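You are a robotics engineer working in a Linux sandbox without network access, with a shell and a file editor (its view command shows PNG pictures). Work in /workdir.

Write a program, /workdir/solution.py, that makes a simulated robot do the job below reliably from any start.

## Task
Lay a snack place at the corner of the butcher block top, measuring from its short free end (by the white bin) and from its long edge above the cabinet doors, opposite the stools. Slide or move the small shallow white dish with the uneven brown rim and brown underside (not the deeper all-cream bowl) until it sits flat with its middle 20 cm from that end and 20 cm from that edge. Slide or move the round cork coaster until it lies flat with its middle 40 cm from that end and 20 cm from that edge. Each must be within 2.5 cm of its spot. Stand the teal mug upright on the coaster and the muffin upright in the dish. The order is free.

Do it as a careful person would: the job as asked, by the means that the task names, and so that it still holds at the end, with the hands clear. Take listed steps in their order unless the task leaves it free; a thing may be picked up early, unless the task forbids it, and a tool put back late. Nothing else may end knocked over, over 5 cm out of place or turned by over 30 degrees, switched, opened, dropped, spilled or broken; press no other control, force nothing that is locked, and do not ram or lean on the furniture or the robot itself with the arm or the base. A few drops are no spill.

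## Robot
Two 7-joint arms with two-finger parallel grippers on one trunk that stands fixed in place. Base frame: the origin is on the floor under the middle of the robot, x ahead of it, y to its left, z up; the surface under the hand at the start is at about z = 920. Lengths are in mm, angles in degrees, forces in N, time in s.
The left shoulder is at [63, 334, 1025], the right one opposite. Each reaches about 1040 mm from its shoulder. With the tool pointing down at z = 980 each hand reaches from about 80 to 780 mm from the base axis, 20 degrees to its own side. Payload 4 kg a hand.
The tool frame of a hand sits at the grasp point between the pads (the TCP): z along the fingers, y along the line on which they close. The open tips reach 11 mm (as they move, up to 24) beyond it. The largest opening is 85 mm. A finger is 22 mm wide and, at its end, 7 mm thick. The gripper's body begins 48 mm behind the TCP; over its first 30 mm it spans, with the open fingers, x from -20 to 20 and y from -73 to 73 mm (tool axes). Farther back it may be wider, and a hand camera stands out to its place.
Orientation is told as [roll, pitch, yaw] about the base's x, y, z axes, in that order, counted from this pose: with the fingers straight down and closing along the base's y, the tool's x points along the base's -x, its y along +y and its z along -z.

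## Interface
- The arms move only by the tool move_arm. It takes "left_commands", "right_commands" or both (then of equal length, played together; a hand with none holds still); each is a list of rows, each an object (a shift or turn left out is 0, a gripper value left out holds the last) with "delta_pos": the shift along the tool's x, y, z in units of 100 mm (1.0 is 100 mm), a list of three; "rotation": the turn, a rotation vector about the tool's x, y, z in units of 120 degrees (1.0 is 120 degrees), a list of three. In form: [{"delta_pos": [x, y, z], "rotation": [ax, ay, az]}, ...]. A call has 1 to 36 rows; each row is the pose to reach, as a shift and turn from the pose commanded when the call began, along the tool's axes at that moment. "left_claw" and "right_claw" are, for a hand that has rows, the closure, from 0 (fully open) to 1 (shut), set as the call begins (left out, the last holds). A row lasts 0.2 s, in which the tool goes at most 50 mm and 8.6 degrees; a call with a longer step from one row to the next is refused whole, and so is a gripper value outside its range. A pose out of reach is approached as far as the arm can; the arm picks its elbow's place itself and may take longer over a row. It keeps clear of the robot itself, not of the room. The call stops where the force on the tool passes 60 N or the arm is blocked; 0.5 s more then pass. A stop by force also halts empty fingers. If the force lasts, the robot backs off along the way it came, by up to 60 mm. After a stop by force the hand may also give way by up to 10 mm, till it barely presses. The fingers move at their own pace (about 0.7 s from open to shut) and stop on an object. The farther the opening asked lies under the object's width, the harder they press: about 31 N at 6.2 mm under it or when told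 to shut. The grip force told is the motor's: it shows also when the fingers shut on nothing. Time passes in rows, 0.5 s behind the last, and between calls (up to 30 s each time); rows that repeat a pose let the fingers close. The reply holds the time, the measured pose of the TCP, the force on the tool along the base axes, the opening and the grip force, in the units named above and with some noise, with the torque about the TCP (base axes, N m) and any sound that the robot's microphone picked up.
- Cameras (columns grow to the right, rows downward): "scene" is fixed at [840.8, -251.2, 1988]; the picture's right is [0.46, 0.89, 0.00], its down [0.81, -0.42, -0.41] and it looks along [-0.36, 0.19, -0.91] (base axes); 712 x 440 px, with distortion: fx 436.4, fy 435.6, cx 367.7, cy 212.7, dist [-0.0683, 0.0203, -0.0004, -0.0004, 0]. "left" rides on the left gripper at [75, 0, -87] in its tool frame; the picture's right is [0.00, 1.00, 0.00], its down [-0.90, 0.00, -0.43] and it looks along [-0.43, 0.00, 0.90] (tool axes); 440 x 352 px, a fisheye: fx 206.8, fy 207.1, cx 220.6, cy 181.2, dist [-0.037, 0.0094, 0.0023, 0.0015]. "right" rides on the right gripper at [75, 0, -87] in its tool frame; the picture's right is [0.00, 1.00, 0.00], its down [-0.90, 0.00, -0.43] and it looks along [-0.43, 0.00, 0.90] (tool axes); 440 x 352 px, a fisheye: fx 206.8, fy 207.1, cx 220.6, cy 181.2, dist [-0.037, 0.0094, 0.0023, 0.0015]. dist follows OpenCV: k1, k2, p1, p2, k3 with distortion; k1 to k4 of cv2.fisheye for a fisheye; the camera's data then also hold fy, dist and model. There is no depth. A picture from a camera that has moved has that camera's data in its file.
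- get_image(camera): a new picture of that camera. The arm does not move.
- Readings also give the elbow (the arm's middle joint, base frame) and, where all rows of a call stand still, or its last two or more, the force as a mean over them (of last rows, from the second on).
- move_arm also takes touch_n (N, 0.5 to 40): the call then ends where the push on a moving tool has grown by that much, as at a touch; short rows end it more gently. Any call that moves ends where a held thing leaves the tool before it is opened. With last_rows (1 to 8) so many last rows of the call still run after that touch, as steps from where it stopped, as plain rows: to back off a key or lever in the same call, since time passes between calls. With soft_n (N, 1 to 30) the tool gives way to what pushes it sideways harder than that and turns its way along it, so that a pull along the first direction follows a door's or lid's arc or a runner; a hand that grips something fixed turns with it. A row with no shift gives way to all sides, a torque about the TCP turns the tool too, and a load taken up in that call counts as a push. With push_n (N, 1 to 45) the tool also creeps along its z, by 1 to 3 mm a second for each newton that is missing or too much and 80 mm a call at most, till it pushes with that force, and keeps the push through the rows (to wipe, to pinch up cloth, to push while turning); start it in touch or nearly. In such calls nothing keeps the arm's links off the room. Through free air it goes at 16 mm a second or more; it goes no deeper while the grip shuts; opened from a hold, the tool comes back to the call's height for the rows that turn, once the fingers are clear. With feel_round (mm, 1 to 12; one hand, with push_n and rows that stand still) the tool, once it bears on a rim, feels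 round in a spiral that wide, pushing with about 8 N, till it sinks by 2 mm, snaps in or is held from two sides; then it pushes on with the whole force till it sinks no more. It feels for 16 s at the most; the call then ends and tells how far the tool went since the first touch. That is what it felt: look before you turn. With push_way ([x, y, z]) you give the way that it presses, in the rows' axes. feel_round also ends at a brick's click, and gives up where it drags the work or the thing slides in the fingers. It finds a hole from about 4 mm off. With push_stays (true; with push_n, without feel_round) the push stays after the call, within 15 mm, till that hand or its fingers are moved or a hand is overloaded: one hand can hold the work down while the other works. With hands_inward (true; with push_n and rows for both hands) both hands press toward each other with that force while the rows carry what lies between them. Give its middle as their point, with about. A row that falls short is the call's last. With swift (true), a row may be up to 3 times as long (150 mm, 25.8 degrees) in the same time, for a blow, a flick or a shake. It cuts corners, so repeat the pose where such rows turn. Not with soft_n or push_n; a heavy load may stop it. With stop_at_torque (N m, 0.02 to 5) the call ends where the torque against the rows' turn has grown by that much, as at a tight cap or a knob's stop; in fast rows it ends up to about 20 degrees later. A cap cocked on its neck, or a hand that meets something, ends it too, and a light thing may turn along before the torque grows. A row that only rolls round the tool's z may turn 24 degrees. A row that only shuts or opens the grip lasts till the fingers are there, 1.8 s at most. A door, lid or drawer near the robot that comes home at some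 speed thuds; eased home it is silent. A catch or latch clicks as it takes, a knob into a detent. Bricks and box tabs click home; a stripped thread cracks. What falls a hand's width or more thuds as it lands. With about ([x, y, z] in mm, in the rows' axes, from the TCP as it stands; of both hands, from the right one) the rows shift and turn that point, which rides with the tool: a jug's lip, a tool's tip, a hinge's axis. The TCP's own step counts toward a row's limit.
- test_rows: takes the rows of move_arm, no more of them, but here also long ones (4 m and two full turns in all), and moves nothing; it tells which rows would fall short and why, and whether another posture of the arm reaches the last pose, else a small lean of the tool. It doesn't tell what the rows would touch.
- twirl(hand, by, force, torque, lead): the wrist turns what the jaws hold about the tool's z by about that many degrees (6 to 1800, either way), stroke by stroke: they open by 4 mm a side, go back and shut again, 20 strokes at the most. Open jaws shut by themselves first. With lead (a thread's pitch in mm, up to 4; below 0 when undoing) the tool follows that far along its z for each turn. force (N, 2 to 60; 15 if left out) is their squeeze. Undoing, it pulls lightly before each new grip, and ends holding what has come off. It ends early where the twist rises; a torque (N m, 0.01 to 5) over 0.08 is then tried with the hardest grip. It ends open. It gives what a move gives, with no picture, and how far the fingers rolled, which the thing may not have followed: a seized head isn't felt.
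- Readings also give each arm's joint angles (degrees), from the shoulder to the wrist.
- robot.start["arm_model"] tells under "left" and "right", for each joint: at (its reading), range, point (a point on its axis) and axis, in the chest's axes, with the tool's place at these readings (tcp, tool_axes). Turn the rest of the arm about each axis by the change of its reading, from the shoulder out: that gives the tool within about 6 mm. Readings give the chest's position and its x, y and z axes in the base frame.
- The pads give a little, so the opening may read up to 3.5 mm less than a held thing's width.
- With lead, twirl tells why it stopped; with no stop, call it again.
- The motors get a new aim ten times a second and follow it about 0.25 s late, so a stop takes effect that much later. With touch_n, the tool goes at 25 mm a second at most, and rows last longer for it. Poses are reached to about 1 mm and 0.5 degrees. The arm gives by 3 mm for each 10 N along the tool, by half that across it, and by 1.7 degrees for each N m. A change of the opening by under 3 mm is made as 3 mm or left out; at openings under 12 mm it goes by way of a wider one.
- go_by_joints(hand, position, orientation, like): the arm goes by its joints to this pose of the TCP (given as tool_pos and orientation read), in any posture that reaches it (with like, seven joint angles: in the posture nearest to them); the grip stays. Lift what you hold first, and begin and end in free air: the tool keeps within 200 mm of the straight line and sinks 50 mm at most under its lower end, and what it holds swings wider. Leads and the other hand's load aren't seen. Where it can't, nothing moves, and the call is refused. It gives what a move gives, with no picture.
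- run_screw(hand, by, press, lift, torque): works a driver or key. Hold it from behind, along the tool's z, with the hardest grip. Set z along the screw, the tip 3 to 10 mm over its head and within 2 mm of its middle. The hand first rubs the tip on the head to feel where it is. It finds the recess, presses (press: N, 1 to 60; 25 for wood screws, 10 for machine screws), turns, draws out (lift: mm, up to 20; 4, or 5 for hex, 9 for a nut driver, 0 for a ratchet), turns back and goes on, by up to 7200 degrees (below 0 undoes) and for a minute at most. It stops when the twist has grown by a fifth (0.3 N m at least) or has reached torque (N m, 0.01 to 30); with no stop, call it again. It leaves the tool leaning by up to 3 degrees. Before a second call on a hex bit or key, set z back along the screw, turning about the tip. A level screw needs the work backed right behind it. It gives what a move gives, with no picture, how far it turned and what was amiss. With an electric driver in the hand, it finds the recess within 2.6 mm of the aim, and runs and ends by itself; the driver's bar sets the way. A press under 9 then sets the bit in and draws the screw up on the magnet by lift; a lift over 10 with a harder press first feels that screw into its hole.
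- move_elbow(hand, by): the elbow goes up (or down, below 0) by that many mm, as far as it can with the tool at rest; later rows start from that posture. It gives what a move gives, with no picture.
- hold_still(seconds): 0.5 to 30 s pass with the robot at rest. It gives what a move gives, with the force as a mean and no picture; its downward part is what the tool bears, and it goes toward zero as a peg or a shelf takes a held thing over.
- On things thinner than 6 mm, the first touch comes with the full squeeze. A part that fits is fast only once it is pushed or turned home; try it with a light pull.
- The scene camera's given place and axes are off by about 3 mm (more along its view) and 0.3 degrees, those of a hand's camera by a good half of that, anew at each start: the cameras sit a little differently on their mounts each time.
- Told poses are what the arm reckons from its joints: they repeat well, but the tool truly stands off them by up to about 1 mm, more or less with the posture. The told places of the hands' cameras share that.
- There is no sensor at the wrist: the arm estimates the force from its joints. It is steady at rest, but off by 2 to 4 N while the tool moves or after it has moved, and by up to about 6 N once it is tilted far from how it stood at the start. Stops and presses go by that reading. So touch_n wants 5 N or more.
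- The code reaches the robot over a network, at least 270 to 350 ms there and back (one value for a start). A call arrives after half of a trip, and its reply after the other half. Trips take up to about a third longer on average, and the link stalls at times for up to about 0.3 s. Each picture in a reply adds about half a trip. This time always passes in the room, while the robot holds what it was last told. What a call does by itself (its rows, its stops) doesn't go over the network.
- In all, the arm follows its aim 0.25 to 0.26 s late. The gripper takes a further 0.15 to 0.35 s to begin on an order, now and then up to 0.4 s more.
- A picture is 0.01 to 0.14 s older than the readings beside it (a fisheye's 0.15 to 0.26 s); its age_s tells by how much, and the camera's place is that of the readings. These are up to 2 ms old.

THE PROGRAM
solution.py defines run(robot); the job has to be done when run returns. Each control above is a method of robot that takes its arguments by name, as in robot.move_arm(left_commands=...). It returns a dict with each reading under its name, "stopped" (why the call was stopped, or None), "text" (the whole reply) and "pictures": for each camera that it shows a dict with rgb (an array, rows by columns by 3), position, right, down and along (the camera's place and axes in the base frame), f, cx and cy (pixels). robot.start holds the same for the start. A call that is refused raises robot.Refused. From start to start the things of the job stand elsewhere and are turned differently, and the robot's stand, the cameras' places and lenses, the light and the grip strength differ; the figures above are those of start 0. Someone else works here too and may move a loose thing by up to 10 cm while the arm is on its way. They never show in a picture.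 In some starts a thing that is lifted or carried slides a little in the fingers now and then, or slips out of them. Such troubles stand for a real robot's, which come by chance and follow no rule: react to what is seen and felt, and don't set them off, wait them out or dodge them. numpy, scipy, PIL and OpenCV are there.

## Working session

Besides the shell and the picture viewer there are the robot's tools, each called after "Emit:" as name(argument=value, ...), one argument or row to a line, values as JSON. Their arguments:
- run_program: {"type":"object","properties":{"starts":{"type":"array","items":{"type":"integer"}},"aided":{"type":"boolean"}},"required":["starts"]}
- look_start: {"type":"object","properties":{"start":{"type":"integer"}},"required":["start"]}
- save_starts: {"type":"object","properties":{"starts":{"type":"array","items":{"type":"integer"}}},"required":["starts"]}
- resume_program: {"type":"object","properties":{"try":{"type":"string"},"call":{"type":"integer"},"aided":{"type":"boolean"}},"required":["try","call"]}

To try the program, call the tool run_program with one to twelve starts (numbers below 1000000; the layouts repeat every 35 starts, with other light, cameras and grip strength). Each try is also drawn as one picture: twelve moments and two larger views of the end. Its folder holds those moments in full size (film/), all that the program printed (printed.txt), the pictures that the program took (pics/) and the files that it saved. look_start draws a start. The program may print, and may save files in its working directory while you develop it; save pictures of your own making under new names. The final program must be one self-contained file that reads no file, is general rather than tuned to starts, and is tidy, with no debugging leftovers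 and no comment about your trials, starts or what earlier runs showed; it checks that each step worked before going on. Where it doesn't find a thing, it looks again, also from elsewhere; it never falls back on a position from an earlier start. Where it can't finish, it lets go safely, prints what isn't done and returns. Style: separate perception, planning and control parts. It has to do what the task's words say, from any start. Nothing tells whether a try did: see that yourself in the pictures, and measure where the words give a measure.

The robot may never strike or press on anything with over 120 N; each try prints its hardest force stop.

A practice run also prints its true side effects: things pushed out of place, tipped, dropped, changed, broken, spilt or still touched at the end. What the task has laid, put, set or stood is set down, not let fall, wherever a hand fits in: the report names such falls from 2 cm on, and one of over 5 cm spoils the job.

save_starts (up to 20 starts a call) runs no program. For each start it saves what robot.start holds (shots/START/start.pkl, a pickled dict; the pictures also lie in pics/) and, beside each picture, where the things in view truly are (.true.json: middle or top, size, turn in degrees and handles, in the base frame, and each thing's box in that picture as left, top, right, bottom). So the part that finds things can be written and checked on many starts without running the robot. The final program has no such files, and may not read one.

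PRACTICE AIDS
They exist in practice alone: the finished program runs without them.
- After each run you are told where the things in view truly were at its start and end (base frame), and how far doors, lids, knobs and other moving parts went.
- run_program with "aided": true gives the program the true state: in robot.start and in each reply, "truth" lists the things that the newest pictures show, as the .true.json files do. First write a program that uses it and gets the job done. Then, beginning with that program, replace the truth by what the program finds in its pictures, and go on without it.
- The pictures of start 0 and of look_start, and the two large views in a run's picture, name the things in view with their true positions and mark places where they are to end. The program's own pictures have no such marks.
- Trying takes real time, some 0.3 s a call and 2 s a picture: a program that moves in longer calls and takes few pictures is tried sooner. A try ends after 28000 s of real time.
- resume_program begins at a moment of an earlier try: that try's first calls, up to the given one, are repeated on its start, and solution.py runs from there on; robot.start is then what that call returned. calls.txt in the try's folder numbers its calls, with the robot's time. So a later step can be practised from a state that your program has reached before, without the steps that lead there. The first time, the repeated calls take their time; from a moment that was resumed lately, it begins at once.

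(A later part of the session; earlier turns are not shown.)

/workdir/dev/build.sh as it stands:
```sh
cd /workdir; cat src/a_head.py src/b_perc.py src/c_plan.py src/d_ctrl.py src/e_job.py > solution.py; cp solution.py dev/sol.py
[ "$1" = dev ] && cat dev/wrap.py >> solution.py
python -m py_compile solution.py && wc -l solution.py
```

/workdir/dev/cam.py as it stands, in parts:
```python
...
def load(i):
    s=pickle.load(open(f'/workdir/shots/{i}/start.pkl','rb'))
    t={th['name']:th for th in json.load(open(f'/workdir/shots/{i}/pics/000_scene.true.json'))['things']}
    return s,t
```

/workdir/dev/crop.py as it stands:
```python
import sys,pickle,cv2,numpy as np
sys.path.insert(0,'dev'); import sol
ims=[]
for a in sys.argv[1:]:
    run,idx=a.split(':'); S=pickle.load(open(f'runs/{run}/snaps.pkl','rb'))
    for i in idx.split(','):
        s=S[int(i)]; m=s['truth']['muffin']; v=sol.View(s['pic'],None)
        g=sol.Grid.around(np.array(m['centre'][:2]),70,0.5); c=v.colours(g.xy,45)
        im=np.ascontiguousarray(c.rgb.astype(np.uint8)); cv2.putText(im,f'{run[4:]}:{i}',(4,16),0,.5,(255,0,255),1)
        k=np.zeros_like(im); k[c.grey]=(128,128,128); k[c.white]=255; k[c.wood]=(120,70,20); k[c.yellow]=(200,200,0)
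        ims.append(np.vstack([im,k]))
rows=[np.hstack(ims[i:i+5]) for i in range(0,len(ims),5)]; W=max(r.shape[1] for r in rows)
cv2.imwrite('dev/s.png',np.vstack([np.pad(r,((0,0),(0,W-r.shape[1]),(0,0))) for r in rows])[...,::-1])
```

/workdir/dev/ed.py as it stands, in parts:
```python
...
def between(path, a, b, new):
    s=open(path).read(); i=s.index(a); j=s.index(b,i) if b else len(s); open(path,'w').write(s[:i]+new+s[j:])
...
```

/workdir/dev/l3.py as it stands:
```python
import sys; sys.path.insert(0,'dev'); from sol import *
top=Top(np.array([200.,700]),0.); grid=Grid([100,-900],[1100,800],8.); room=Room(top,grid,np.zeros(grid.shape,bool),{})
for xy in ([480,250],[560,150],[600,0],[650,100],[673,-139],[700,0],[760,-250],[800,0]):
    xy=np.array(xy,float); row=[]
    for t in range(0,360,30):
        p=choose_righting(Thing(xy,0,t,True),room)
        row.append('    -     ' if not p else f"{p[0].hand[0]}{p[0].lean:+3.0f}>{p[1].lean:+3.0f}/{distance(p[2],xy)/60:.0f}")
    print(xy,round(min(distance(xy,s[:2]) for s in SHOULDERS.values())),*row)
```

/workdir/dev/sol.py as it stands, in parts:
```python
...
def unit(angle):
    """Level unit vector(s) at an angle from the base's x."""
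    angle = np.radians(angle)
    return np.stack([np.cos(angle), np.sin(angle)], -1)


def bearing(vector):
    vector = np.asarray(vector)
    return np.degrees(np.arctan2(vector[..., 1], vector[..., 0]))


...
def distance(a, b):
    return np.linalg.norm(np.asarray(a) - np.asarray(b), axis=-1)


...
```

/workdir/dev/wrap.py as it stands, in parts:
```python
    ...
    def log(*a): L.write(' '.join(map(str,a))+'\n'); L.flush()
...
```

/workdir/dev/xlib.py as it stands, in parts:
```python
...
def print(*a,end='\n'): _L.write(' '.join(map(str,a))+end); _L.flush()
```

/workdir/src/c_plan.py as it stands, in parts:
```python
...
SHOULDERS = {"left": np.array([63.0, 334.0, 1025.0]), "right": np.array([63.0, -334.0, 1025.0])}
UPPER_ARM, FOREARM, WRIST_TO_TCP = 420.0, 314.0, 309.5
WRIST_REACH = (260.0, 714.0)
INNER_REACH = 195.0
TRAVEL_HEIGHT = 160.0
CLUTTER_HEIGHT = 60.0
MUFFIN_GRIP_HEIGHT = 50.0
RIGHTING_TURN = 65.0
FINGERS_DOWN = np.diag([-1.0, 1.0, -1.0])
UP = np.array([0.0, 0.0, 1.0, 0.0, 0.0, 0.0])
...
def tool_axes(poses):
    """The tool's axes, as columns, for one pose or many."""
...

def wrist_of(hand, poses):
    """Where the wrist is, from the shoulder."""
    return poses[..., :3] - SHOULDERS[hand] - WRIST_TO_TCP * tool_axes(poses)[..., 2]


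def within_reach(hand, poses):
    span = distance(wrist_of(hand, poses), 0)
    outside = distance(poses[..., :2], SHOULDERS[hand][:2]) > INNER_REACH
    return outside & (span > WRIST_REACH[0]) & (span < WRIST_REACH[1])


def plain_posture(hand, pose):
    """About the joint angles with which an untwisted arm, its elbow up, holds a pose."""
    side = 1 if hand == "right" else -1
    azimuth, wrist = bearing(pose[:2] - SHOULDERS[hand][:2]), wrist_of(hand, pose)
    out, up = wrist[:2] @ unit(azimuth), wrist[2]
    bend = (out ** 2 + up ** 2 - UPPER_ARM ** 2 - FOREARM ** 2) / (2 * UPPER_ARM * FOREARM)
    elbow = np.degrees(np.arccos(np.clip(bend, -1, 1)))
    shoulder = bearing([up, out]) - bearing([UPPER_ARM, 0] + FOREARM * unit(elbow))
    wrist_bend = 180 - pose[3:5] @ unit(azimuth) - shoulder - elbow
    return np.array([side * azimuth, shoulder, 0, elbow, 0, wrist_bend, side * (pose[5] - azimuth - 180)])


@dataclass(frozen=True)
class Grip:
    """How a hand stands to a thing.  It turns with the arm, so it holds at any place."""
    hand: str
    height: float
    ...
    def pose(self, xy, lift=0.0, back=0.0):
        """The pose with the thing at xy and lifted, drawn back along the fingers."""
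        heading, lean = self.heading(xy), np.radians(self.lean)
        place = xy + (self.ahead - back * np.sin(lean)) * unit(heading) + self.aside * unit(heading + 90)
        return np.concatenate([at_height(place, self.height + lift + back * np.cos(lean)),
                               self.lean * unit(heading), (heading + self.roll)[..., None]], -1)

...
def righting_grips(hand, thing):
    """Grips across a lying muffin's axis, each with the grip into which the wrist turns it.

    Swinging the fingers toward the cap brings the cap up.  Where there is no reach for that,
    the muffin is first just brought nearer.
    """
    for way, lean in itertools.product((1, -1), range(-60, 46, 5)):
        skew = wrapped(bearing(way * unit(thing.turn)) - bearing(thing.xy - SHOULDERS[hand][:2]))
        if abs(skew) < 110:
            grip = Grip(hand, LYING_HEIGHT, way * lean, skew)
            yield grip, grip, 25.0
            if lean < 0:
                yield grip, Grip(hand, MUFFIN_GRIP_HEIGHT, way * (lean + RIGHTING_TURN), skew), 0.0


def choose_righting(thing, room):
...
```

Emit:
run_program(
  starts=[104,125,101,13],
  aided=true,
)

```text
start 104: the program ran to its end; ended at 695 s after 345 calls; force stops 0; side effects: none; picture: runs/032_start104/film.png
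truly, at the start (base frame, mm): game dish middle [494.0, -64.0, 941.0], turned -60.0 degrees; butcher block top top [780.0, -320.0, 920.0], turned 90.0 degrees; coaster middle [660.0, -300.0, 923.0], turned 90.0 degrees; mug middle [417.0, -333.0, 968.0], turned -160.0 degrees; muffin middle [687.0, -73.0, 957.0], turned -41.0 degrees; sponge middle [610.0, -390.0, 934.0]
truly, at the end (base frame, mm): game dish middle [477.0, 209.0, 941.0], turned -30.0 degrees; butcher block top top [780.0, -320.0, 920.0], turned 90.0 degrees; coaster middle [660.0, -300.0, 923.0], turned 90.0 degrees; mug middle [417.0, -333.0, 968.0], turned -160.0 degrees; muffin middle [498.0, 28.0, 957.0], turned -66.0 degrees
SETBACK the dish is no longer where it was seen
LAID toward -82
STATE Thing(xy=array([ 624.6, -140.8]), floor=0.0, turn=-82.56717830181957, lying=True)
RIGHT right 55 -10.0 78 594 0
AFTER Thing(xy=array([ 626.6, -128.8]), floor=0.0, turn=296.0, lying=False)
LAID toward 99
STATE Thing(xy=array([605.9, -16.8]), floor=0.0, turn=292.0, lying=False)
LAID toward -97
STATE Thing(xy=array([611.8,   0.3]), floor=0.0, turn=-84.00000000000003, lying=True)
RIGHT right 40 -25.0 65 643 120
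AFTER Thing(xy=array([515.3, -60.1]), floor=0.0, turn=272.0, lying=False)
LAID toward -2
STATE Thing(xy=array([502.3,  29.4]), floor=0.0, turn=-4.428181756924189, lying=True)
RIGHT left -10 55.0 30 535 0
AFTER Thing(xy=array([501.3,  29.4]), floor=0.0, turn=296.0, lying=False)

start 125: the program ran to its end; ended at 582 s after 283 calls; force stops 0; side effects: none; picture: runs/032_start125/film.png
truly, at the start (base frame, mm): game dish middle [484.0, 65.0, 941.0], turned 128.0 degrees; butcher block top top [680.0, -220.0, 920.0], turned 90.0 degrees; coaster middle [560.0, -200.0, 923.0], turned 90.0 degrees; mug middle [327.0, -383.0, 968.0], turned -159.0 degrees; muffin middle [705.0, -186.0, 957.0], turned 63.0 degrees; sponge middle [510.0, -290.0, 934.0]; spoon middle [621.0, -390.0, 923.0], turned 98.0 degrees
truly, at the end (base frame, mm): game dish middle [370.0, 312.0, 941.0], turned 155.0 degrees; butcher block top top [680.0, -220.0, 920.0], turned 90.0 degrees; coaster middle [560.0, -200.0, 923.0], turned 90.0 degrees; mug middle [327.0, -383.0, 968.0], turned -159.0 degrees; muffin middle [661.0, 101.0, 957.0], turned 138.0 degrees; jerky pouch middle [315.0, -1055.0, 1020.0], turned -180.0 degrees; wooden catch-all bowl middle [315.0, -1100.0, 970.0], turned 90.0 degrees
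SETBACK the dish is no longer where it was seen
SETBACK the right hand didn't come clear
LAID toward 130
STATE Thing(xy=array([534.9,  57.8]), floor=0.0, turn=147.0498709175118, lying=True)
RIGHT left 50 -15.0 -3 547 60
SETBACK the left hand didn't get where it was sent: stopped in row 10 (left hand): the held thing left the tool; the c
LAID toward 155
STATE Thing(xy=array([618. , -12.5]), floor=0.0, turn=80.0, lying=False)
LAID toward 124
STATE Thing(xy=array([660.8,  99.4]), floor=0.0, turn=140.0, lying=False)

start 101: the program ran to its end; ended at 551 s after 277 calls; force stops 0; side effects: none; picture: runs/032_start101/film.png
truly, at the start (base frame, mm): game dish middle [497.0, -60.0, 941.0], turned 163.0 degrees; butcher block top top [780.0, -220.0, 920.0], turned 90.0 degrees; coaster middle [660.0, -200.0, 923.0], turned 90.0 degrees; mug middle [381.0, -301.0, 968.0], turned -36.0 degrees; muffin middle [679.0, -49.0, 957.0], turned -167.0 degrees; sponge middle [610.0, -290.0, 934.0]
truly, at the end (base frame, mm): game dish middle [474.0, 306.0, 941.0], turned -166.0 degrees; butcher block top top [780.0, -220.0, 920.0], turned 90.0 degrees; coaster middle [660.0, -200.0, 923.0], turned 90.0 degrees; mug middle [381.0, -301.0, 968.0], turned -36.0 degrees; muffin middle [565.0, 96.0, 957.0], turned -139.0 degrees
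SETBACK the dish is no longer where it was seen
LAID toward -131
STATE Thing(xy=array([499.7,  40. ]), floor=0.0, turn=204.0, lying=False)
LAID toward 96
STATE Thing(xy=array([598.9,  38.6]), floor=0.0, turn=85.9415621827654, lying=True)
RIGHT left 50 -15.0 -65 612 60
AFTER Thing(xy=array([547.3,  65.6]), floor=0.0, turn=192.0, lying=False)
LAID toward -85
STATE Thing(xy=array([679.4,  28.7]), floor=0.0, turn=-81.04600177635092, lying=True)
RIGHT left 20 20 -55 688 120
AFTER Thing(xy=array([573.4,  81.5]), floor=0.0, turn=-77.60802925142653, lying=True)
STATE Thing(xy=array([573.4,  81.5]), floor=0.0, turn=-77.60802925142653, lying=True)
RIGHT left -5 60.0 -51 569 0
AFTER Thing(xy=array([565.4,  95.5]), floor=0.0, turn=220.0, lying=False)

start 13: the program ran to its end; ended at 347 s after 173 calls; force stops 0; side effects: muffin tipped; picture: runs/032_start13/film.png
truly, at the start (base frame, mm): game dish middle [783.0, 3.0, 941.0], turned -176.0 degrees; butcher block top top [780.0, -220.0, 920.0], turned 90.0 degrees; coaster middle [660.0, -200.0, 923.0], turned 90.0 degrees; mug middle [371.0, -277.0, 968.0], turned 145.0 degrees; muffin middle [651.0, -45.0, 957.0], turned 171.0 degrees; sponge middle [610.0, -290.0, 934.0]
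truly, at the end (base frame, mm): game dish middle [475.0, 309.0, 941.0], turned -155.0 degrees; butcher block top top [780.0, -220.0, 920.0], turned 90.0 degrees; coaster middle [660.0, -200.0, 923.0], turned 90.0 degrees; mug middle [371.0, -277.0, 968.0], turned 145.0 degrees; muffin middle [663.0, 76.0, 952.0], turned -179.0 degrees
LAID toward 87
STATE None
LOST
```

```bash
cd /workdir; cat > dev/rseg.sh <<'EOF'
awk '/PRINT RIGHT/{f=1} f&&/rows=|PRINT|sight/{print} /PRINT (AFTER|SETBACK)/{f=0}' runs/$1/log.txt | sed -E 's/ +/ /g; s/j3 -?[0-9]+//; s/\| [a-z]+//; s/(left|right) rows//; s/stopped in row//; s/(left|right)_claw/c/' | cut -c1-170
EOF
bash dev/rseg.sh 032_start104 | head -24; bash dev/rseg.sh 032_start125; grep -n -B8 "come clear" runs/032_start125/log.txt | cut -c1-260; echo; grep -A22 "LAID" runs/032_start13/log.txt | cut -c1-200
```

```text
PRINT RIGHT right 55 -10.0 78 594 0
 #116 t=243.8 =1 {'c': 0.0} [647.5, -318.0, 1079.8] F [-2.5, 0.3, -0.4] w 85.2 0.0   [ 623. -133.] z953.0 tilt74 yaw-25.0 
 #117 t=247.1 =12 {} [631.5, -189.0, 989.7] F [-2.2, -0.2, -1.8] w 85.2 0.0   [ 623. -133.] z953.0 tilt74 yaw-25.0 
 #118 t=250.4 =9 {'touch_n': 8} [624.5, -140.3, 954.8] F [-1.1, -0.7, -1.6] w 85.2 0.0   [ 623. -133.] z953.0 tilt74 yaw-25.0 
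 #119 t=251.9 =1 {'c': 0.12} [624.2, -140.6, 955.3] F [-1.9, -0.4, -1.7] w 75.2 0.1   [ 623. -133.] z953.0 tilt74 yaw-25.0 
 #120 t=253.1 =2 {} [624.2, -140.6, 955.3] F [-1.9, -0.4, -1.7] w 75.2 0.0   [ 623. -133.] z953.0 tilt74 yaw-25.0 
 #121 t=254.7 =1 {'c': 0.15} [624.2, -140.6, 955.3] F [-1.8, -0.4, -1.6] w 72.4 0.1   [ 624. -132.] z953.0 tilt73 yaw-26.0 
 #122 t=255.9 =2 {} [624.2, -140.6, 955.3] F [-1.9, -0.4, -1.6] w 72.4 0.2   [ 624. -132.] z953.0 tilt73 yaw-26.0 
 #123 t=257.5 =1 {'c': 0.19} [624.2, -140.6, 955.3] F [-1.9, -0.6, -1.8] w 69.6 0.7   [ 625. -132.] z953.0 tilt73 yaw-27.0 
 #124 t=258.8 =2 {} [624.2, -140.6, 955.3] F [-1.8, -0.5, -1.7] w 69.6 0.2   [ 625. -132.] z953.0 tilt73 yaw-27.0 
 #125 t=260.6 =1 {'c': 0.23} [624.1, -140.8, 954.7] F [-2.2, -0.2, -2.1] w 66.8 0.1   [ 625. -131.] z953.0 tilt73 yaw-29.0 STOP  1 (right hand): the held thing left the t
 #126 t=261.8 =2 {} [624.1, -140.8, 954.7] F [-1.9, -0.2, -2.0] w 66.8 1.3   [ 625. -131.] z953.0 tilt73 yaw-29.0 
 #127 t=263.1 =2 {} [624.1, -140.8, 954.7] F [-1.9, -0.2, -1.9] w 66.8 0.9   [ 625. -131.] z953.0 tilt73 yaw-29.0 
 #128 t=264.5 =1 {'c': 0.26} [624.1, -141.1, 955.2] F [-2.1, -1.0, -0.6] w 62.4 3.0   [ 625. -130.] z953.0 tilt73 yaw-29.0 
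 #129 t=265.8 =2 {} [624.1, -141.1, 955.2] F [-1.8, -1.0, -0.1] w 62.4 2.9   [ 625. -130.] z953.0 tilt73 yaw-29.0 
 #130 t=267.6 =5 {} [624.8, -140.4, 981.9] F [-1.8, 0.4, -2.4] w 62.4 2.8   [ 625. -129.] z980.0 tilt73 yaw-29.0 
 #131 t=271.1 =13 {} [624.2, -141.4, 980.5] F [-0.8, -1.1, -1.3] w 62.4 3.0   [ 626. -139.] z970.0 tilt8 yaw-61.0 
 #132 t=272.8 =4 {} [624.7, -140.2, 971.8] F [-0.3, -0.8, -1.2] w 62.4 2.0   [ 626. -137.] z961.0 tilt8 yaw-61.0 
 #133 t=274.2 =1 {'c': 0.0} [624.7, -140.2, 972.3] F [-0.3, -0.8, -0.4] w 85.2 0.1   [ 626. -131.] z957.0 tilt0 yaw-67.0 
 #134 t=276.5 =7 {} [621.8, -121.8, 1079.7] F [0.1, 0.5, -2.0] w 85.2 0.0   [ 626. -131.] z957.0 tilt0 yaw-67.0 
 #136 t=282.3 =1 {'c': 0.0} [574.0, -158.8, 1180.7] F [0.8, -1.5, 0.0] w 85.2 0.0   [ 626. -131.] z957.0 tilt0 yaw-67.0 
sight muffin [ 626.6 -128.8] err [0.6 2.2] floor 0.0 turn 296.0 -67.0
sight muffin [ 626.6 -128.8] err [0.6 2.2] floor 0.0 turn 296.0 -67.0
PRINT AFTER Thing(xy=array([ 626.6, -128.8]), floor=0.0, turn=296.0, lying=False)
PRINT RIGHT left 50 -15.0 -3 547 60
 #161 t=327.2 =1 {'c': 0.0} [409.8, 138.9, 1079.1] F [0.1, -1.7, 1.8] w 85.3 0.0   [545. 52.] z950.0 tilt79 yaw63.0 
 #162 t=330.7 =10 {} [496.8, 82.5, 993.9] F [-0.1, -1.8, 1.5] w 85.3 0.0   [545. 52.] z950.0 tilt79 yaw63.0 
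 #163 t=334.0 =9 {'touch_n': 8} [534.9, 57.7, 954.8] F [-1.0, -1.8, 1.2] w 85.3 0.1   [545. 52.] z950.0 tilt79 yaw63.0 
 #164 t=335.6 =1 {'c': 0.12} [535.3, 58.2, 955.4] F [-0.1, -2.4, 2.4] w 75.2 0.1   [544. 52.] z950.0 tilt79 yaw63.0 
 #165 t=336.9 =2 {} [535.2, 58.2, 955.3] F [0.4, -2.3, 2.3] w 75.2 0.5   [544. 52.] z950.0 tilt79 yaw63.0 
 #166 t=338.4 =1 {'c': 0.15} [535.1, 58.3, 955.5] F [-0.2, -2.2, 2.5] w 72.5 0.3   [544. 51.] z950.0 tilt79 yaw63.0 
 #167 t=339.7 =2 {} [535.2, 58.3, 955.3] F [-0.2, -2.5, 2.5] w 72.5 0.2   [544. 51.] z950.0 tilt79 yaw63.0 
 #168 t=341.2 =1 {'c': 0.19} [534.9, 58.4, 955.9] F [-0.9, -2.2, 3.4] w 69.3 2.1   [544. 51.] z950.0 tilt79 yaw63.0 
 #169 t=342.5 =2 {} [535.0, 58.3, 955.5] F [-0.5, -2.6, 3.2] w 69.3 1.9   [544. 51.] z950.0 tilt79 yaw63.0 
 #170 t=344.4 =5 {} [534.3, 56.9, 981.9] F [-0.7, -2.6, 0.8] w 68.9 0.7   [539. 53.] z969.0 tilt49 yaw78.0 
 #171 t=349.2 =13 {} [492.6, 82.9, 981.9] F [1.1, -0.5, -0.2] w 68.9 1.0   [491. 83.] z965.0 tilt22 yaw83.0 STOP  10 (left hand): the held thing left the tool; the comman
 #172 t=350.7 =1 {'c': 0.0} [492.4, 82.8, 981.7] F [0.6, -1.1, 1.5] w 85.3 0.1   [509. 73.] z957.0 tilt0 yaw84.0 
 #173 t=352.8 =6 {} [496.3, 80.9, 1080.3] F [-1.0, -1.6, 1.3] w 85.3 0.1   [509. 73.] z957.0 tilt0 yaw84.0 
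PRINT SETBACK the left hand didn't get where it was sent:  10 (left hand): the held thing left the tool; the commanded pose is now the measured one
165-  #105 t=218.6 right rows=5 {} [505.3, -60.7, 975.2] F [0.5, 0.8, 1.9] w 69.3 2.6 j3 91 | muffin [499. -62.] z962.0 tilt14 yaw85.0  SHORT 9, -348.9, 1242.1] right hand out of reach, approached as far as the arm can: row 3 (row 3: joint 1 at its end (1 is a
166-  #106 t=220.2 right rows=1 {'right_claw': 0.0} [505.3, -60.8, 973.8] F [1.0, 0.4, 0.9] w 85.3 0.0 j3 91 | muffin [493. -70.] z957.0 tilt0 yaw86.0   
167-  #107 t=221.6 right rows=6 {} [506.9, -61.5, 986.0] F [1.0, -1.0, -1.0] w 85.3 0.1 j3 91 | muffin [493. -70.] z957.0 tilt0 yaw86.0  SHORT 0, -347.1, 1247.1] right hand out of reach, approached as far as the arm can: row 2 (row 2: joint 1 at its end (1 is 
168-  #108 t=222.9 right rows=6 {} [508.2, -62.5, 1000.9] F [0.5, 0.2, -0.8] w 85.3 0.0 j3 94 | muffin [493. -70.] z957.0 tilt0 yaw86.0  SHORT 3, -347.1, 1265.0] right hand out of reach, approached as far as the arm can: row 2 (row 2: joint 1 at its end (1 is 
169-  #109 t=224.2 right rows=5 {} [508.0, -63.2, 1011.8] F [0.4, 0.7, 0.7] w 85.3 0.1 j3 95 | muffin [493. -70.] z957.0 tilt0 yaw86.0  SHORT 9, -345.1, 1273.9] right hand out of reach, approached as far as the arm can: row 2 (row 2: joint 1 at its end (1 is a
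170-  #110 t=225.3 right rows=4 {} [509.6, -64.4, 1020.6] F [1.1, 1.2, 0.1] w 85.3 0.1 j3 94 | muffin [493. -70.] z957.0 tilt0 yaw86.0  SHORT 9, -346.0, 1278.0] right hand out of reach, approached as far as the arm can: row 1 (row 1: joint 1 at its end (1 is a
171-  #111 t=226.3 right rows=4 {} [510.7, -64.6, 1025.7] F [1.1, 0.4, -0.7] w 85.3 0.0 j3 94 | muffin [493. -70.] z957.0 tilt0 yaw86.0  SHORT 0, -344.8, 1278.9] right hand out of reach, approached as far as the arm can: row 1 (row 1: joint 1 at its end (1 is 
172-  #112 t=227.4 right rows=4 {} [511.4, -65.1, 1032.3] F [-0.5, 0.4, -0.3] w 85.3 0.0 j3 94 | muffin [493. -70.] z957.0 tilt0 yaw86.0  SHORT 1, -345.9, 1282.1] right hand out of reach, approached as far as the arm can: row 1 (row 1: joint 1 at its end (1 is
173:PRINT SETBACK the right hand didn't come clear

PRINT LAID toward 87
  #87 t=182.8 left joints [608.5, 105.1, 1181.4] off 0.3 [23, 31, 2, 40, -2, 94, 1] like [23, 31, 0, 41, 0, 94, 0] 
  #88 t=183.8 left rows=1 {'left_claw': 0.0} [608.7, 106.1, 1181.5] F [1.3, 0.7, 0.8] w 85.1 0.0 j3 2 | muffin [663.  76.] z952.0 tilt76 yaw-179.0   
  #89 picture left 16
cand muffin [(0.14, [95.0, 125.0]), (0.14, [-11.0, 23.0]), (0.13, [1.0, -133.0])]
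  #90 t=187.6 left joints [389.2, 314.4, 1181.7] off 0.7 [3, -8, 1, 90, 0, 84, 1] like [4, -8, 0, 91, 0, 83, 0] 
  #91 t=188.7 left rows=1 {'left_claw': 0.0} [389.2, 313.0, 1181.5] F [0.3, 0.6, 1.6] w 85.1 0.2 j3 1 | muffin [663.  76.] z952.0 tilt76 yaw-179.0   
  #92 picture left 17
cand muffin [(0.17, [-168.0, 138.0]), (0.17, [-186.0, 324.0]), (0.17, [-184.0, 376.0])]
  #93 t=191.7 left joints [401.1, 63.0, 1181.6] off 0.8 [35, 7, -3, 76, 0, 84, 0] like [39, 6, 0, 76, 0, 83, 0] 
  #94 t=192.7 left rows=1 {'left_claw': 0.0} [400.4, 64.6, 1181.8] F [1.7, -1.0, 0.3] w 85.1 0.1 j3 -3 | muffin [663.  76.] z952.0 tilt76 yaw-179.0   
  #95 picture left 18
cand muffin [(0.14, [-56.0, -156.0]), (0.13, [-216.0, 68.0]), (0.11, [-24.0, 14.0])]
  #96 t=196.6 left joints [489.1, 424.2, 1185.7] off 0.5 [-12, 12, 1, 67, 0, 93, 1] like [-12, 12, 0, 67, 0, 93, 0] 
  #97 t=199.9 left joints [241.8, 735.7, 1190.5] off 0.6 [-64, 19, 3, 56, -1, 104, 1] like [-66, 19, 0, 57, 0, 104, 0] 
  #98 t=201.0 left rows=1 {'left_claw': 0.0} [242.0, 735.8, 1189.3] F [1.0, 0.1, 0.0] w 85.1 0.2 j3 3 | muffin [663.  76.] z952.0 tilt76 yaw-179.0   
  #99 t=203.6 right joints [406.9, -516.6, 1185.9] off 0.8 [-29, 6, 0, 74, 0, 92, 0] like [-28, 6, 0, 75, 0, 92, 0] 
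  #100 t=206.4 right joints [389.7, -261.6, 1181.9] off 1.1 [9, -7, -2, 90, -1, 83, 2] like [13, -7, 0, 90, 0, 83, 0] 
  #101 t=207.4 right rows=1 {'right_claw': 0.0} [390.9, -260.3, 1180.9] F [-0.2, -1.0, -0.7] w 85.1 0.0 j3 -2 | muffin [663.  76.] z952.0 tilt76 yaw-179.0   
  #102 picture right 19
cand muffin [(0.42, [-304.0, -446.0]), (0.28, [-60.0, -410.0]), (0.24, [-70.0, -336.0])]
  #103 t=213.2 right joints [395.1, -506.0, 1181.6] off 0.9 [-20, -1, 8, 85, 0, 83, 0] like [-27, -2, 0, 85, 0, 83, 0] 
  #104 t=214.2 right rows=1 {'right_claw': 0.0} [395.4, -504.2, 1181.3] F [-0.1, -0.6, 1.3] w 85.1 0.1 j3 8 | muffin [663.  76.] z952.0 tilt76 yaw-179.0   
```

```bash
cd /workdir && sed -n 140,200p runs/032_start125/log.txt | cut -c1-330 | grep -v "^cand\|^sight\|picture" | head -50; python - <<'EOF'
import pickle
s=pickle.load(open('/workdir/shots/0/start.pkl','rb'))
for h in ('left','right'):
    m=s['arm_model'][h]; print(h,[j['range'] for j in (m['joints'] if 'joints' in m else m)])
EOF
python dev/crop.py 032_start13:16,18
```

```text
SHIFT 1.1
  #85 t=180.7 right rows=8 {} [505.1, -60.6, 970.5] F [0.0, -0.9, 0.5] w 65.9 2.3 j3 -4 | muffin [505. -60.] z958.0 tilt0 yaw82.0   
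  #86 t=182.2 right rows=1 {'right_claw': 0.0} [505.1, -60.6, 971.0] F [0.0, -1.0, 1.4] w 85.3 0.1 j3 -4 | muffin [505. -60.] z957.0 tilt0 yaw82.0   
  #87 t=184.5 right rows=7 {} [482.2, -61.1, 1079.5] F [-0.7, 0.3, -0.3] w 85.3 0.1 j3 -5 | muffin [505. -60.] z957.0 tilt0 yaw82.0   
  #88 t=187.5 right joints [460.1, -88.1, 1181.6] off 0.4 [30, 11, -1, 71, 0, 84, 1] like [32, 11, 0, 71, 0, 84, 0] 
  #89 t=188.7 right rows=1 {'right_claw': 0.0} [459.9, -89.1, 1180.9] F [-0.5, -0.2, -1.5] w 85.3 0.1 j3 -1 | muffin [505. -60.] z957.0 tilt0 yaw82.0   
  #91 t=194.5 right joints [380.5, -154.4, 1080.4] off 0.5 [51, -25, 25, 142, -12, 8, 26] like [29, -22, 0, 142, 0, 6, 8] 
  #92 t=195.5 right rows=1 {'right_claw': 0.0} [380.9, -154.3, 1079.4] F [-1.3, -1.9, 0.8] w 85.3 0.0 j3 25 | muffin [505. -60.] z957.0 tilt0 yaw82.0   
  #93 t=198.4 right rows=10 {} [466.1, -87.5, 1005.0] F [-3.3, -1.6, 0.3] w 85.3 0.0 j3 108 | muffin [505. -60.] z957.0 tilt0 yaw82.0   
  #94 t=201.7 right rows=9 {'touch_n': 8} [505.2, -58.8, 969.3] F [-2.2, -2.3, 0.6] w 85.3 0.0 j3 128 | muffin [505. -60.] z957.0 tilt0 yaw82.0   
  #95 t=203.0 right rows=1 {'right_claw': 0.12} [505.4, -59.0, 969.7] F [-2.6, -2.1, 0.8] w 75.2 0.7 j3 128 | muffin [504. -58.] z958.0 tilt0 yaw82.0   
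  #96 t=204.3 right rows=2 {} [505.4, -59.0, 969.7] F [-2.8, -2.1, 0.8] w 75.2 0.2 j3 128 | muffin [504. -58.] z958.0 tilt0 yaw82.0   
  #97 t=205.9 right rows=1 {'right_claw': 0.15} [505.1, -59.2, 969.8] F [-2.8, -1.9, 0.9] w 72.9 0.1 j3 128 | muffin [503. -57.] z958.0 tilt0 yaw83.0   
  #98 t=207.0 right rows=2 {} [504.9, -59.2, 969.7] F [-2.4, -0.9, 0.7] w 72.5 0.1 j3 128 | muffin [504. -56.] z958.0 tilt0 yaw82.0 STOP stopped in row 2 (right hand): the held thing left the tool; the commanded   
  #99 t=208.3 right rows=2 {} [504.9, -59.2, 969.7] F [-2.6, -0.8, 0.3] w 72.5 0.5 j3 128 | muffin [504. -56.] z958.0 tilt0 yaw82.0   
  #100 t=209.8 right rows=1 {'right_claw': 0.19} [504.7, -59.4, 970.3] F [-3.1, -1.5, 2.1] w 69.3 2.6 j3 128 | muffin [504. -56.] z958.0 tilt0 yaw82.0   
  #101 t=211.0 right rows=2 {} [504.8, -59.3, 969.9] F [-2.6, -1.4, 1.5] w 69.3 1.4 j3 128 | muffin [504. -56.] z958.0 tilt0 yaw82.0   
  #102 t=212.3 right rows=2 {} [504.8, -59.3, 969.9] F [-2.6, -1.4, 1.3] w 69.3 1.7 j3 128 | muffin [504. -56.] z958.0 tilt0 yaw82.0   
  #103 t=213.7 right rows=3 {} [505.1, -58.2, 981.2] F [-1.6, -1.6, -1.9] w 68.9 1.4 j3 126 | muffin [504. -55.] z969.0 tilt0 yaw82.0   
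  #104 t=217.2 right rows=13 {} [505.6, -59.9, 982.9] F [1.3, 0.8, 0.1] w 68.9 1.1 j3 113 | muffin [500. -61.] z967.0 tilt19 yaw85.0 STOP stopped in row 10 (right hand): the held thing left the tool; the commanded  
  #105 t=218.6 right rows=5 {} [505.3, -60.7, 975.2] F [0.5, 0.8, 1.9] w 69.3 2.6 j3 91 | muffin [499. -62.] z962.0 tilt14 yaw85.0  SHORT 9, -348.9, 1242.1] right hand out of reach, approached as far as the arm can: row 3 (row 3: joint 1 at its end (1 is at the shoulder); short by 6.0 mm 
  #106 t=220.2 right rows=1 {'right_claw': 0.0} [505.3, -60.8, 973.8] F [1.0, 0.4, 0.9] w 85.3 0.0 j3 91 | muffin [493. -70.] z957.0 tilt0 yaw86.0   
  #107 t=221.6 right rows=6 {} [506.9, -61.5, 986.0] F [1.0, -1.0, -1.0] w 85.3 0.1 j3 91 | muffin [493. -70.] z957.0 tilt0 yaw86.0  SHORT 0, -347.1, 1247.1] right hand out of reach, approached as far as the arm can: row 2 (row 2: joint 1 at its end (1 is at the shoulder); short by 17.0 m 
  #108 t=222.9 right rows=6 {} [508.2, -62.5, 1000.9] F [0.5, 0.2, -0.8] w 85.3 0.0 j3 94 | muffin [493. -70.] z957.0 tilt0 yaw86.0  SHORT 3, -347.1, 1265.0] right hand out of reach, approached as far as the arm can: row 2 (row 2: joint 1 at its end (1 is at the shoulder); short by 12.0 m 
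  #109 t=224.2 right rows=5 {} [508.0, -63.2, 1011.8] F [0.4, 0.7, 0.7] w 85.3 0.1 j3 95 | muffin [493. -70.] z957.0 tilt0 yaw86.0  SHORT 9, -345.1, 1273.9] right hand out of reach, approached as far as the arm can: row 2 (row 2: joint 1 at its end (1 is at the shoulder); short by 18.0 m 
  #110 t=225.3 right rows=4 {} [509.6, -64.4, 1020.6] F [1.1, 1.2, 0.1] w 85.3 0.1 j3 94 | muffin [493. -70.] z957.0 tilt0 yaw86.0  SHORT 9, -346.0, 1278.0] right hand out of reach, approached as far as the arm can: row 1 (row 1: joint 1 at its end (1 is at the shoulder); short by 5.0 mm 
  #111 t=226.3 right rows=4 {} [510.7, -64.6, 1025.7] F [1.1, 0.4, -0.7] w 85.3 0.0 j3 94 | muffin [493. -70.] z957.0 tilt0 yaw86.0  SHORT 0, -344.8, 1278.9] right hand out of reach, approached as far as the arm can: row 1 (row 1: joint 1 at its end (1 is at the shoulder); short by 5.0 mm 
  #112 t=227.4 right rows=4 {} [511.4, -65.1, 1032.3] F [-0.5, 0.4, -0.3] w 85.3 0.0 j3 94 | muffin [493. -70.] z957.0 tilt0 yaw86.0  SHORT 1, -345.9, 1282.1] right hand out of reach, approached as far as the arm can: row 1 (row 1: joint 1 at its end (1 is at the shoulder); short by 4.0 mm 
PRINT SETBACK the right hand didn't come clear
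GRIP muffin [505.1 -58.4] [557.1  39.1] ('right', 12, -30, 180.0, 0.0, 64.6) rel 82
  #113 t=229.7 right rows=3 {} [512.9, -66.7, 1039.9] F [0.2, 0.9, 0.9] w 85.3 0.0 j3 94 | muffin [493. -70.] z957.0 tilt0 yaw86.0  SHORT 1, -345.0, 1283.8] right hand out of reach, approached as far as the arm can: row 1 (row 1: joint 1 at its end (1 is at the shoulder); short by 6.0 mm 
  #114 t=231.0 right rows=3 {} [513.5, -68.2, 1050.6] F [0.3, -0.1, 0.8] w 85.3 0.0 j3 88 | muffin [493. -70.] z957.0 tilt0 yaw86.0  SHORT 8, -347.0, 1272.9] right hand out of reach, approached as far as the arm can: row 2 (row 2: joint 1 at its end (1 is at the shoulder); short by 17.0 m 
  #115 t=232.3 right rows=2 {} [514.0, -69.5, 1066.4] F [0.2, 0.1, -1.0] w 85.3 0.0 j3 88 | muffin [493. -70.] z957.0 tilt0 yaw86.0  SHORT 0, -346.0, 1279.0] right hand out of reach, approached as far as the arm can: row 2 (row 2: joint 1 at its end (1 is at the shoulder); short by 15.0 m 
  #116 t=233.5 right rows=1 {} [513.7, -70.9, 1079.3] F [1.5, 0.0, 0.8] w 85.3 0.0 j3 94 | muffin [493. -70.] z957.0 tilt0 yaw86.0   
  #117 t=240.7 right joints [481.4, -59.0, 1080.2] off 0.4 [39, 19, 2, 79, 6, 73, -36] like [33, 19, 0, 79, 0, 72, -31] 
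  #118 t=241.7 right rows=1 {'right_claw': 0.0} [482.3, -59.5, 1080.5] F [-0.3, 0.5, 2.1] w 85.3 0.2 j3 3 | muffin [493. -70.] z957.0 tilt0 yaw86.0   
  #120 t=244.1 right rows=4 {} [479.9, -70.0, 1028.0] F [0.8, 1.4, 1.3] w 85.3 0.1 j3 2 | muffin [493. -70.] z957.0 tilt0 yaw86.0   
  #122 t=246.0 right rows=1 {} [483.0, -69.2, 1020.6] F [0.1, 0.1, 1.6] w 85.3 0.0 j3 3 | muffin [493. -70.] z957.0 tilt0 yaw86.0   
  #123 t=249.3 right rows=8 {'touch_n': 8} [493.0, -69.7, 969.6] F [-0.9, -2.5, 0.3] w 85.3 0.0 j3 3 | muffin [493. -70.] z957.0 tilt0 yaw86.0   
  #124 t=250.9 right rows=1 {'right_claw': 0.24} [493.1, -69.4, 972.1] F [-1.2, -2.8, 2.4] w 66.4 3.3 j3 3 | muffin [493. -69.] z957.0 tilt0 yaw86.0   
  #125 t=252.2 right rows=2 {} [493.0, -69.5, 970.8] F [-0.3, -2.2, 1.7] w 66.4 2.8 j3 3 | muffin [493. -69.] z957.0 tilt0 yaw86.0   
  #127 t=255.2 right rows=8 {} [492.9, -69.2, 1013.8] F [0.0, 0.7, -1.5] w 65.9 1.2 j3 2 | muffin [493. -69.] z1000.0 tilt0 yaw85.0   
SHIFT 0.4
  #129 t=258.1 right rows=7 {} [557.4, 39.9, 1013.9] F [0.4, 0.5, 0.2] w 65.9 1.3 j3 1 | muffin [558.  40.] z1001.0 tilt0 yaw91.0   
SHIFT 0.2
  #131 t=261.1 right rows=8 {} [557.8, 39.4, 970.5] F [1.6, 0.4, 1.8] w 65.9 2.0 j3 1 | muffin [558.  40.] z958.0 tilt0 yaw90.0   
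  #132 t=262.6 right rows=1 {'right_claw': 0.0} [557.3, 39.3, 969.8] F [1.0, -0.2, 0.5] w 84.8 0.0 j3 1 | muffin [558.  40.] z957.0 tilt0 yaw90.0   Traceback (most recent call last):
  File "<stdin>", line 4, in <module>
TypeError: string indices must be integers, not 'str'
```

```bash
cd /workdir && python dev/p1.py > /tmp/p1_before.txt 2>&1; python - <<'EOF'
import sys; sys.path.insert(0,'dev'); from ed import *
between(C,'def wrist_of','@dataclass(frozen=True)\nclass Grip','''def wrist_of(hand, poses):
    """Where the wrist is, from the shoulder."""
    return poses[..., :3] - SHOULDERS[hand] - WRIST_TO_TCP * tool_axes(poses)[..., 2]


def plain_posture(hand, poses):
    """About the joint angles with which an untwisted arm, its elbow up, holds a pose."""
    side = 1 if hand == "right" else -1
    azimuth, wrist = bearing(poses[..., :2] - SHOULDERS[hand][:2]), wrist_of(hand, poses)
    out, up = (wrist[..., :2] * unit(azimuth)).sum(-1), wrist[..., 2]
    bend = (out ** 2 + up ** 2 - UPPER_ARM ** 2 - FOREARM ** 2) / (2 * UPPER_ARM * FOREARM)
    elbow = np.degrees(np.arccos(np.clip(bend, -1, 1)))
    shoulder = np.degrees(np.arctan2(out, up)) - bearing([UPPER_ARM, 0] + FOREARM * unit(elbow))
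    wrist_bend = 180 - (poses[..., 3:5] * unit(azimuth)).sum(-1) - shoulder - elbow
    roll, zero = side * (poses[..., 5] - azimuth - 180), np.zeros_like(elbow)
    return np.stack([side * azimuth, shoulder, zero, elbow, zero, wrist_bend, roll], -1)


def within_reach(hand, poses):
    """Whether the arm holds poses with ease; with its wrist nearly straight it would twist."""
    span = distance(wrist_of(hand, poses), 0)
    outside = distance(poses[..., :2], SHOULDERS[hand][:2]) > INNER_REACH
    bent = plain_posture(hand, poses)[..., 5] > LEAST_WRIST_BEND
    return outside & bent & (span > WRIST_REACH[0]) & (span < WRIST_REACH[1])


''')
sub(C,'INNER_REACH = 195.0\n','INNER_REACH = 195.0\nLEAST_WRIST_BEND = 20.0\n')
sub(C,'RIGHTING_TURN = 65.0\n','')
sub(C,'''            yield grip, grip, 25.0
            if lean < 0:
                yield grip, Grip(hand, MUFFIN_GRIP_HEIGHT, way * (lean + RIGHTING_TURN), skew), 0.0
''','''            yield grip, grip, 25.0
            for turn, cost in ((65, 0.0), (55, 4.0)):
                if lean + turn <= 60:
                    yield grip, Grip(hand, MUFFIN_GRIP_HEIGHT, way * (lean + turn), skew), cost
''')
EOF
bash dev/build.sh; python dev/l3.py;  python dev/p1.py > /tmp/p1_after.txt 2>&1; diff /tmp/p1_before.txt /tmp/p1_after.txt | head -30; head -5 /tmp/p1_after.txt; grep -h "joints" runs/027_*/log.txt | python -c "
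import sys,re,json
v=[json.loads(re.findall(r'\[[-\d, ]+\]',l)[-2]) for l in sys.stdin if 'like' in l]
print(sorted(x[5] for x in v)[:20])"
```

```text
1343 solution.py
[480. 250.] 425 l-25>+40/0 l-30>+35/0 l-35>+30/0 l+35>-30/0 l+35>-30/0 l+35>-30/0 l+40>-25/0 l+35>-30/0 l+35>-30/0 l-35>+30/0 l-35>+30/0 l-25>+40/0
[560. 150.] 530 l-10>+45/0 l-15>+50/0 l-35>+30/0 l+40>-25/0 l+50>-15/0 l+45>-20/1 l+45>-20/1 l+50>-15/0 l+35>-30/0 l-25>+40/0 l-10>+55/0 l-10>+45/1
[600.   0.] 632 l +5> +5/2 r +5> +5/2 r +5> +5/2 l+55>-10/1 l+40>-25/3 r+55>-10/1 l+50>-15/2 l+55>-10/1 r+40>-25/3 r+55>-10/1 l +5> +5/2 l +5> +5/2
[650. 100.] 632 l +5> +5/2 l +5>+60/0 r+20>+20/2 l+55>-10/1 l+50>-15/2 l+35>-20/3 l+40>-25/3 l+60> -5/1 r+20>+20/2 r+55>-10/3 l +5> +5/2 l +5> +5/2
[ 673. -139.] 640 r +5> +5/2 r +5> +5/2 r +5>+60/3 l+55> +0/3 r+35>-30/2 r+60> -5/1 r+45>-20/3 r+35>-20/3 r+60> -5/1 r+55>-10/1 l+25>+25/2 r+10>+10/2
[700.   0.] 719 l+20>+20/2 r+15>+15/2 r+20>+20/2 l+45>-20/3 l+45>-10/3 r+50>-15/3 l+45>-10/3 l+50>-15/3 r+45>-10/3 r+45>-20/3 l+20>+20/2 l+15>+15/2
[ 760. -250.] 702 r+15>+15/2 r+15>+15/2 r+20>+20/2     -      r+55>-10/2 r+50>-15/3 r+15>+15/2 r+45>-10/3 r+60> -5/2     -      l+40>+40/2 r+15>+15/2
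[800.   0.] 809 l+30>+30/2 r+25>+25/2 r+35>+35/2     -      l+35>+35/2 r+60> +5/3 l+30>+30/2 l+60> +5/3 r+35>+35/2     -      l+35>+35/2 l+25>+25/2
1,35c1,35
< 0 dish l L22 s0 c0/0/0 | muff r L24 s10 rel78 c0/0/0 | coas r L0 s0 c2/2/0 | mug r L0 s0 c0/0/0 2.3
< 1 dish l L22 s0 c0/0/0 | muff r L24 s20 rel78 c0/0/0 | coas r L0 s0 c3/3/0 | mug r L0 s0 c27/27/0 2.4
< 2 dish l L22 s0 c0/0/0 | muff l L36 s-30 rel257 c0/0/0 | coas r L10 s45 c2/2/0 | mug r L8 s0 c0/0/0 2.2
< 3 dish l L22 s0 c0/0/0 | muff r L48 s-10 rel334 c0/0/0 | coas r L10 s45 c2/2/0 | mug r L0 s0 c0/0/0 2.2
< 4 dish r L22 s0 c0/0/0 | muff l L12 s-30 rel332 c0/0/0 | coas r L0 s0 c2/2/0 | mug l L0 s0 c0/0/0 2.4
< 5 dish l L22 s0 c0/0/0 | muff r L24 s50 rel336 c0/0/0 | coas r L0 s45 c2/2/0 | mug r L0 s0 c0/0/0 2.4
< 6 dish l L22 s0 c0/0/0 | muff r L42 s-10 rel72 c0/0/0 | coas r L10 s0 c2/2/0 | mug r L8 s-30 c0/0/0 2.2
< 7 dish l L22 s0 c0/0/0 | muff r L30 s0 rel81 c0/0/0 | coas r L10 s45 c2/2/0 | mug l L0 s0 c0/0/0 2.4
< 8 dish r L22 s0 c0/0/0 | muff l L18 s20 rel339 c1/1/0 | coas r L0 s0 c1/1/0 | mug r L0 s0 c0/0/0 2.4
< 9 dish l L22 s0 c0/0/0 | muff r L18 s-30 rel253 c0/0/0 | coas r L0 s0 c2/2/0 | mug r L0 s0 c0/0/0 2.4
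< 10 dish r L22 s0 c0/0/0 | muff r L18 s-10 rel254 c2/2/0 | coas r L0 s0 c2/2/0 | mug l L0 s0 c0/0/0 2.5
< 11 dish l L22 s0 c1/1/0 | muff r L30 s0 rel76 c0/0/0 | coas r L0 s45 c2/2/0 | mug r L0 s0 c2/2/0 2.3
< 12 dish l L22 s0 c0/0/0 | muff l L12 s30 rel337 c0/0/0 | coas r L0 s0 c2/2/0 | mug r L0 s0 c0/0/0 2.2
< 13 dish l L22 s0 c1/1/0 | muff l L24 s-50 rel253 c0/0/0 | coas r L0 s0 c2/2/0 | mug r L0 s0 c0/0/0 2.3
< 14 dish l L22 s0 c0/0/0 | muff l L12 s-10 rel80 c0/0/0 | coas r L10 s0 c2/2/0 | mug r L8 s0 c0/0/0 2.2
< 15 dish l L22 s0 c0/0/0 | muff r L30 s20 rel84 c1/1/0 | coas r L0 s45 c2/2/0 | mug r L0 s0 c0/0/0 2.2
< 16 dish l L22 s0 c0/0/0 | muff r L42 s0 rel79 c1/1/0 | coas r L0 s45 c2/2/0 | mug r L0 s0 c0/0/0 2.2
< 17 dish l L22 s0 c0/0/0 | muff r L24 s20 rel158 c0/0/0 | coas r L0 s45 c2/2/0 | mug r L0 s0 c0/0/0 2.5
< 18 dish l L22 s0 c0/0/0 | muff r L24 s10 rel342 c0/0/0 | coas r L0 s45 c2/2/0 | mug r L0 s0 c0/0/0 2.3
< 19 dish l L22 s0 c0/0/0 | muff r L36 s10 rel264 c4/4/0 | coas r L0 s0 c2/2/0 | mug r L0 s0 c0/0/0 2.3
< 20 dish r L22 s0 c0/0/0 | muff r L18 s-30 rel80 c0/0/0 | coas r L0 s0 c2/2/0 | mug r L0 s0 c0/0/0 2.3
< 21 dish r L22 s0 c0/0/0 | muff l L36 s-30 rel261 c0/0/0 | coas r L0 s45 c2/2/0 | mug l L0 s0 c4/4/0 2.4
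< 22 dish l L22 s0 c0/0/0 | muff r L48 s0 rel72 c2/2/0 | coas r L10 s45 c2/2/0 | mug l L8 s0 c0/0/0 2.1
< 23 dish l L22 s0 c0/0/0 | muff r L36 s0 rel256 c2/2/0 | coas r L0 s45 c2/2/0 | mug r L0 s0 c2/2/0 2.4
< 24 dish l L22 s0 c0/0/0 | muff l L12 s10 rel263 c0/0/0 | coas r L0 s0 c2/2/0 | mug r L0 s0 c1/1/0 2.2
< 25 dish l L22 s0 c0/0/0 | muff l L18 s20 rel159 c0/0/0 | coas r L10 s0 c3/3/0 | mug r L8 s-30 c0/0/0 2.1
< 26 dish l L22 s0 c0/0/0 | muff r L24 s-20 rel340 c0/0/0 | coas r L10 s45 c2/2/0 | mug r L0 s0 c0/0/0 1.9
< 27 dish l L22 s0 c0/0/0 | muff l L18 s0 rel339 c0/0/0 | coas r L10 s45 c2/2/0 | mug r L0 s0 c0/0/0 2.3
< 28 dish l L22 s0 c0/0/0 | muff r L12 s-10 rel72 c0/0/0 | coas r L0 s45 c2/2/0 | mug r L0 s-60 c1/1/0 2.4
0 dish l L22 s0 c0/0/0 | muff r L24 s10 rel78 c0/0/0 | coas r L0 s0 c2/2/0 | mug r L0 s0 c0/0/0 2.9
1 dish l L22 s0 c0/0/0 | muff r L24 s20 rel78 c0/0/0 | coas r L0 s0 c3/3/0 | mug r L0 s0 c27/27/0 2.9
2 dish l L22 s0 c0/0/0 | muff r L36 s20 rel159 c0/0/0 | coas r L10 s45 c2/2/0 | mug r L8 s0 c0/0/0 2.6
3 dish l L22 s0 c0/0/0 | muffin NONE | coas r L10 s45 c2/2/0 | mug r L0 s0 c0/0/0 1.8
4 dish r L22 s0 c0/0/0 | muff l L12 s-30 rel332 c0/0/0 | coas r L0 s0 c2/2/0 | mug l L0 s0 c0/0/0 2.6
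[40, 53, 53, 53, 54, 54, 54, 54, 54, 54, 55, 55, 56, 59, 61, 62, 63, 64, 66, 66]
```

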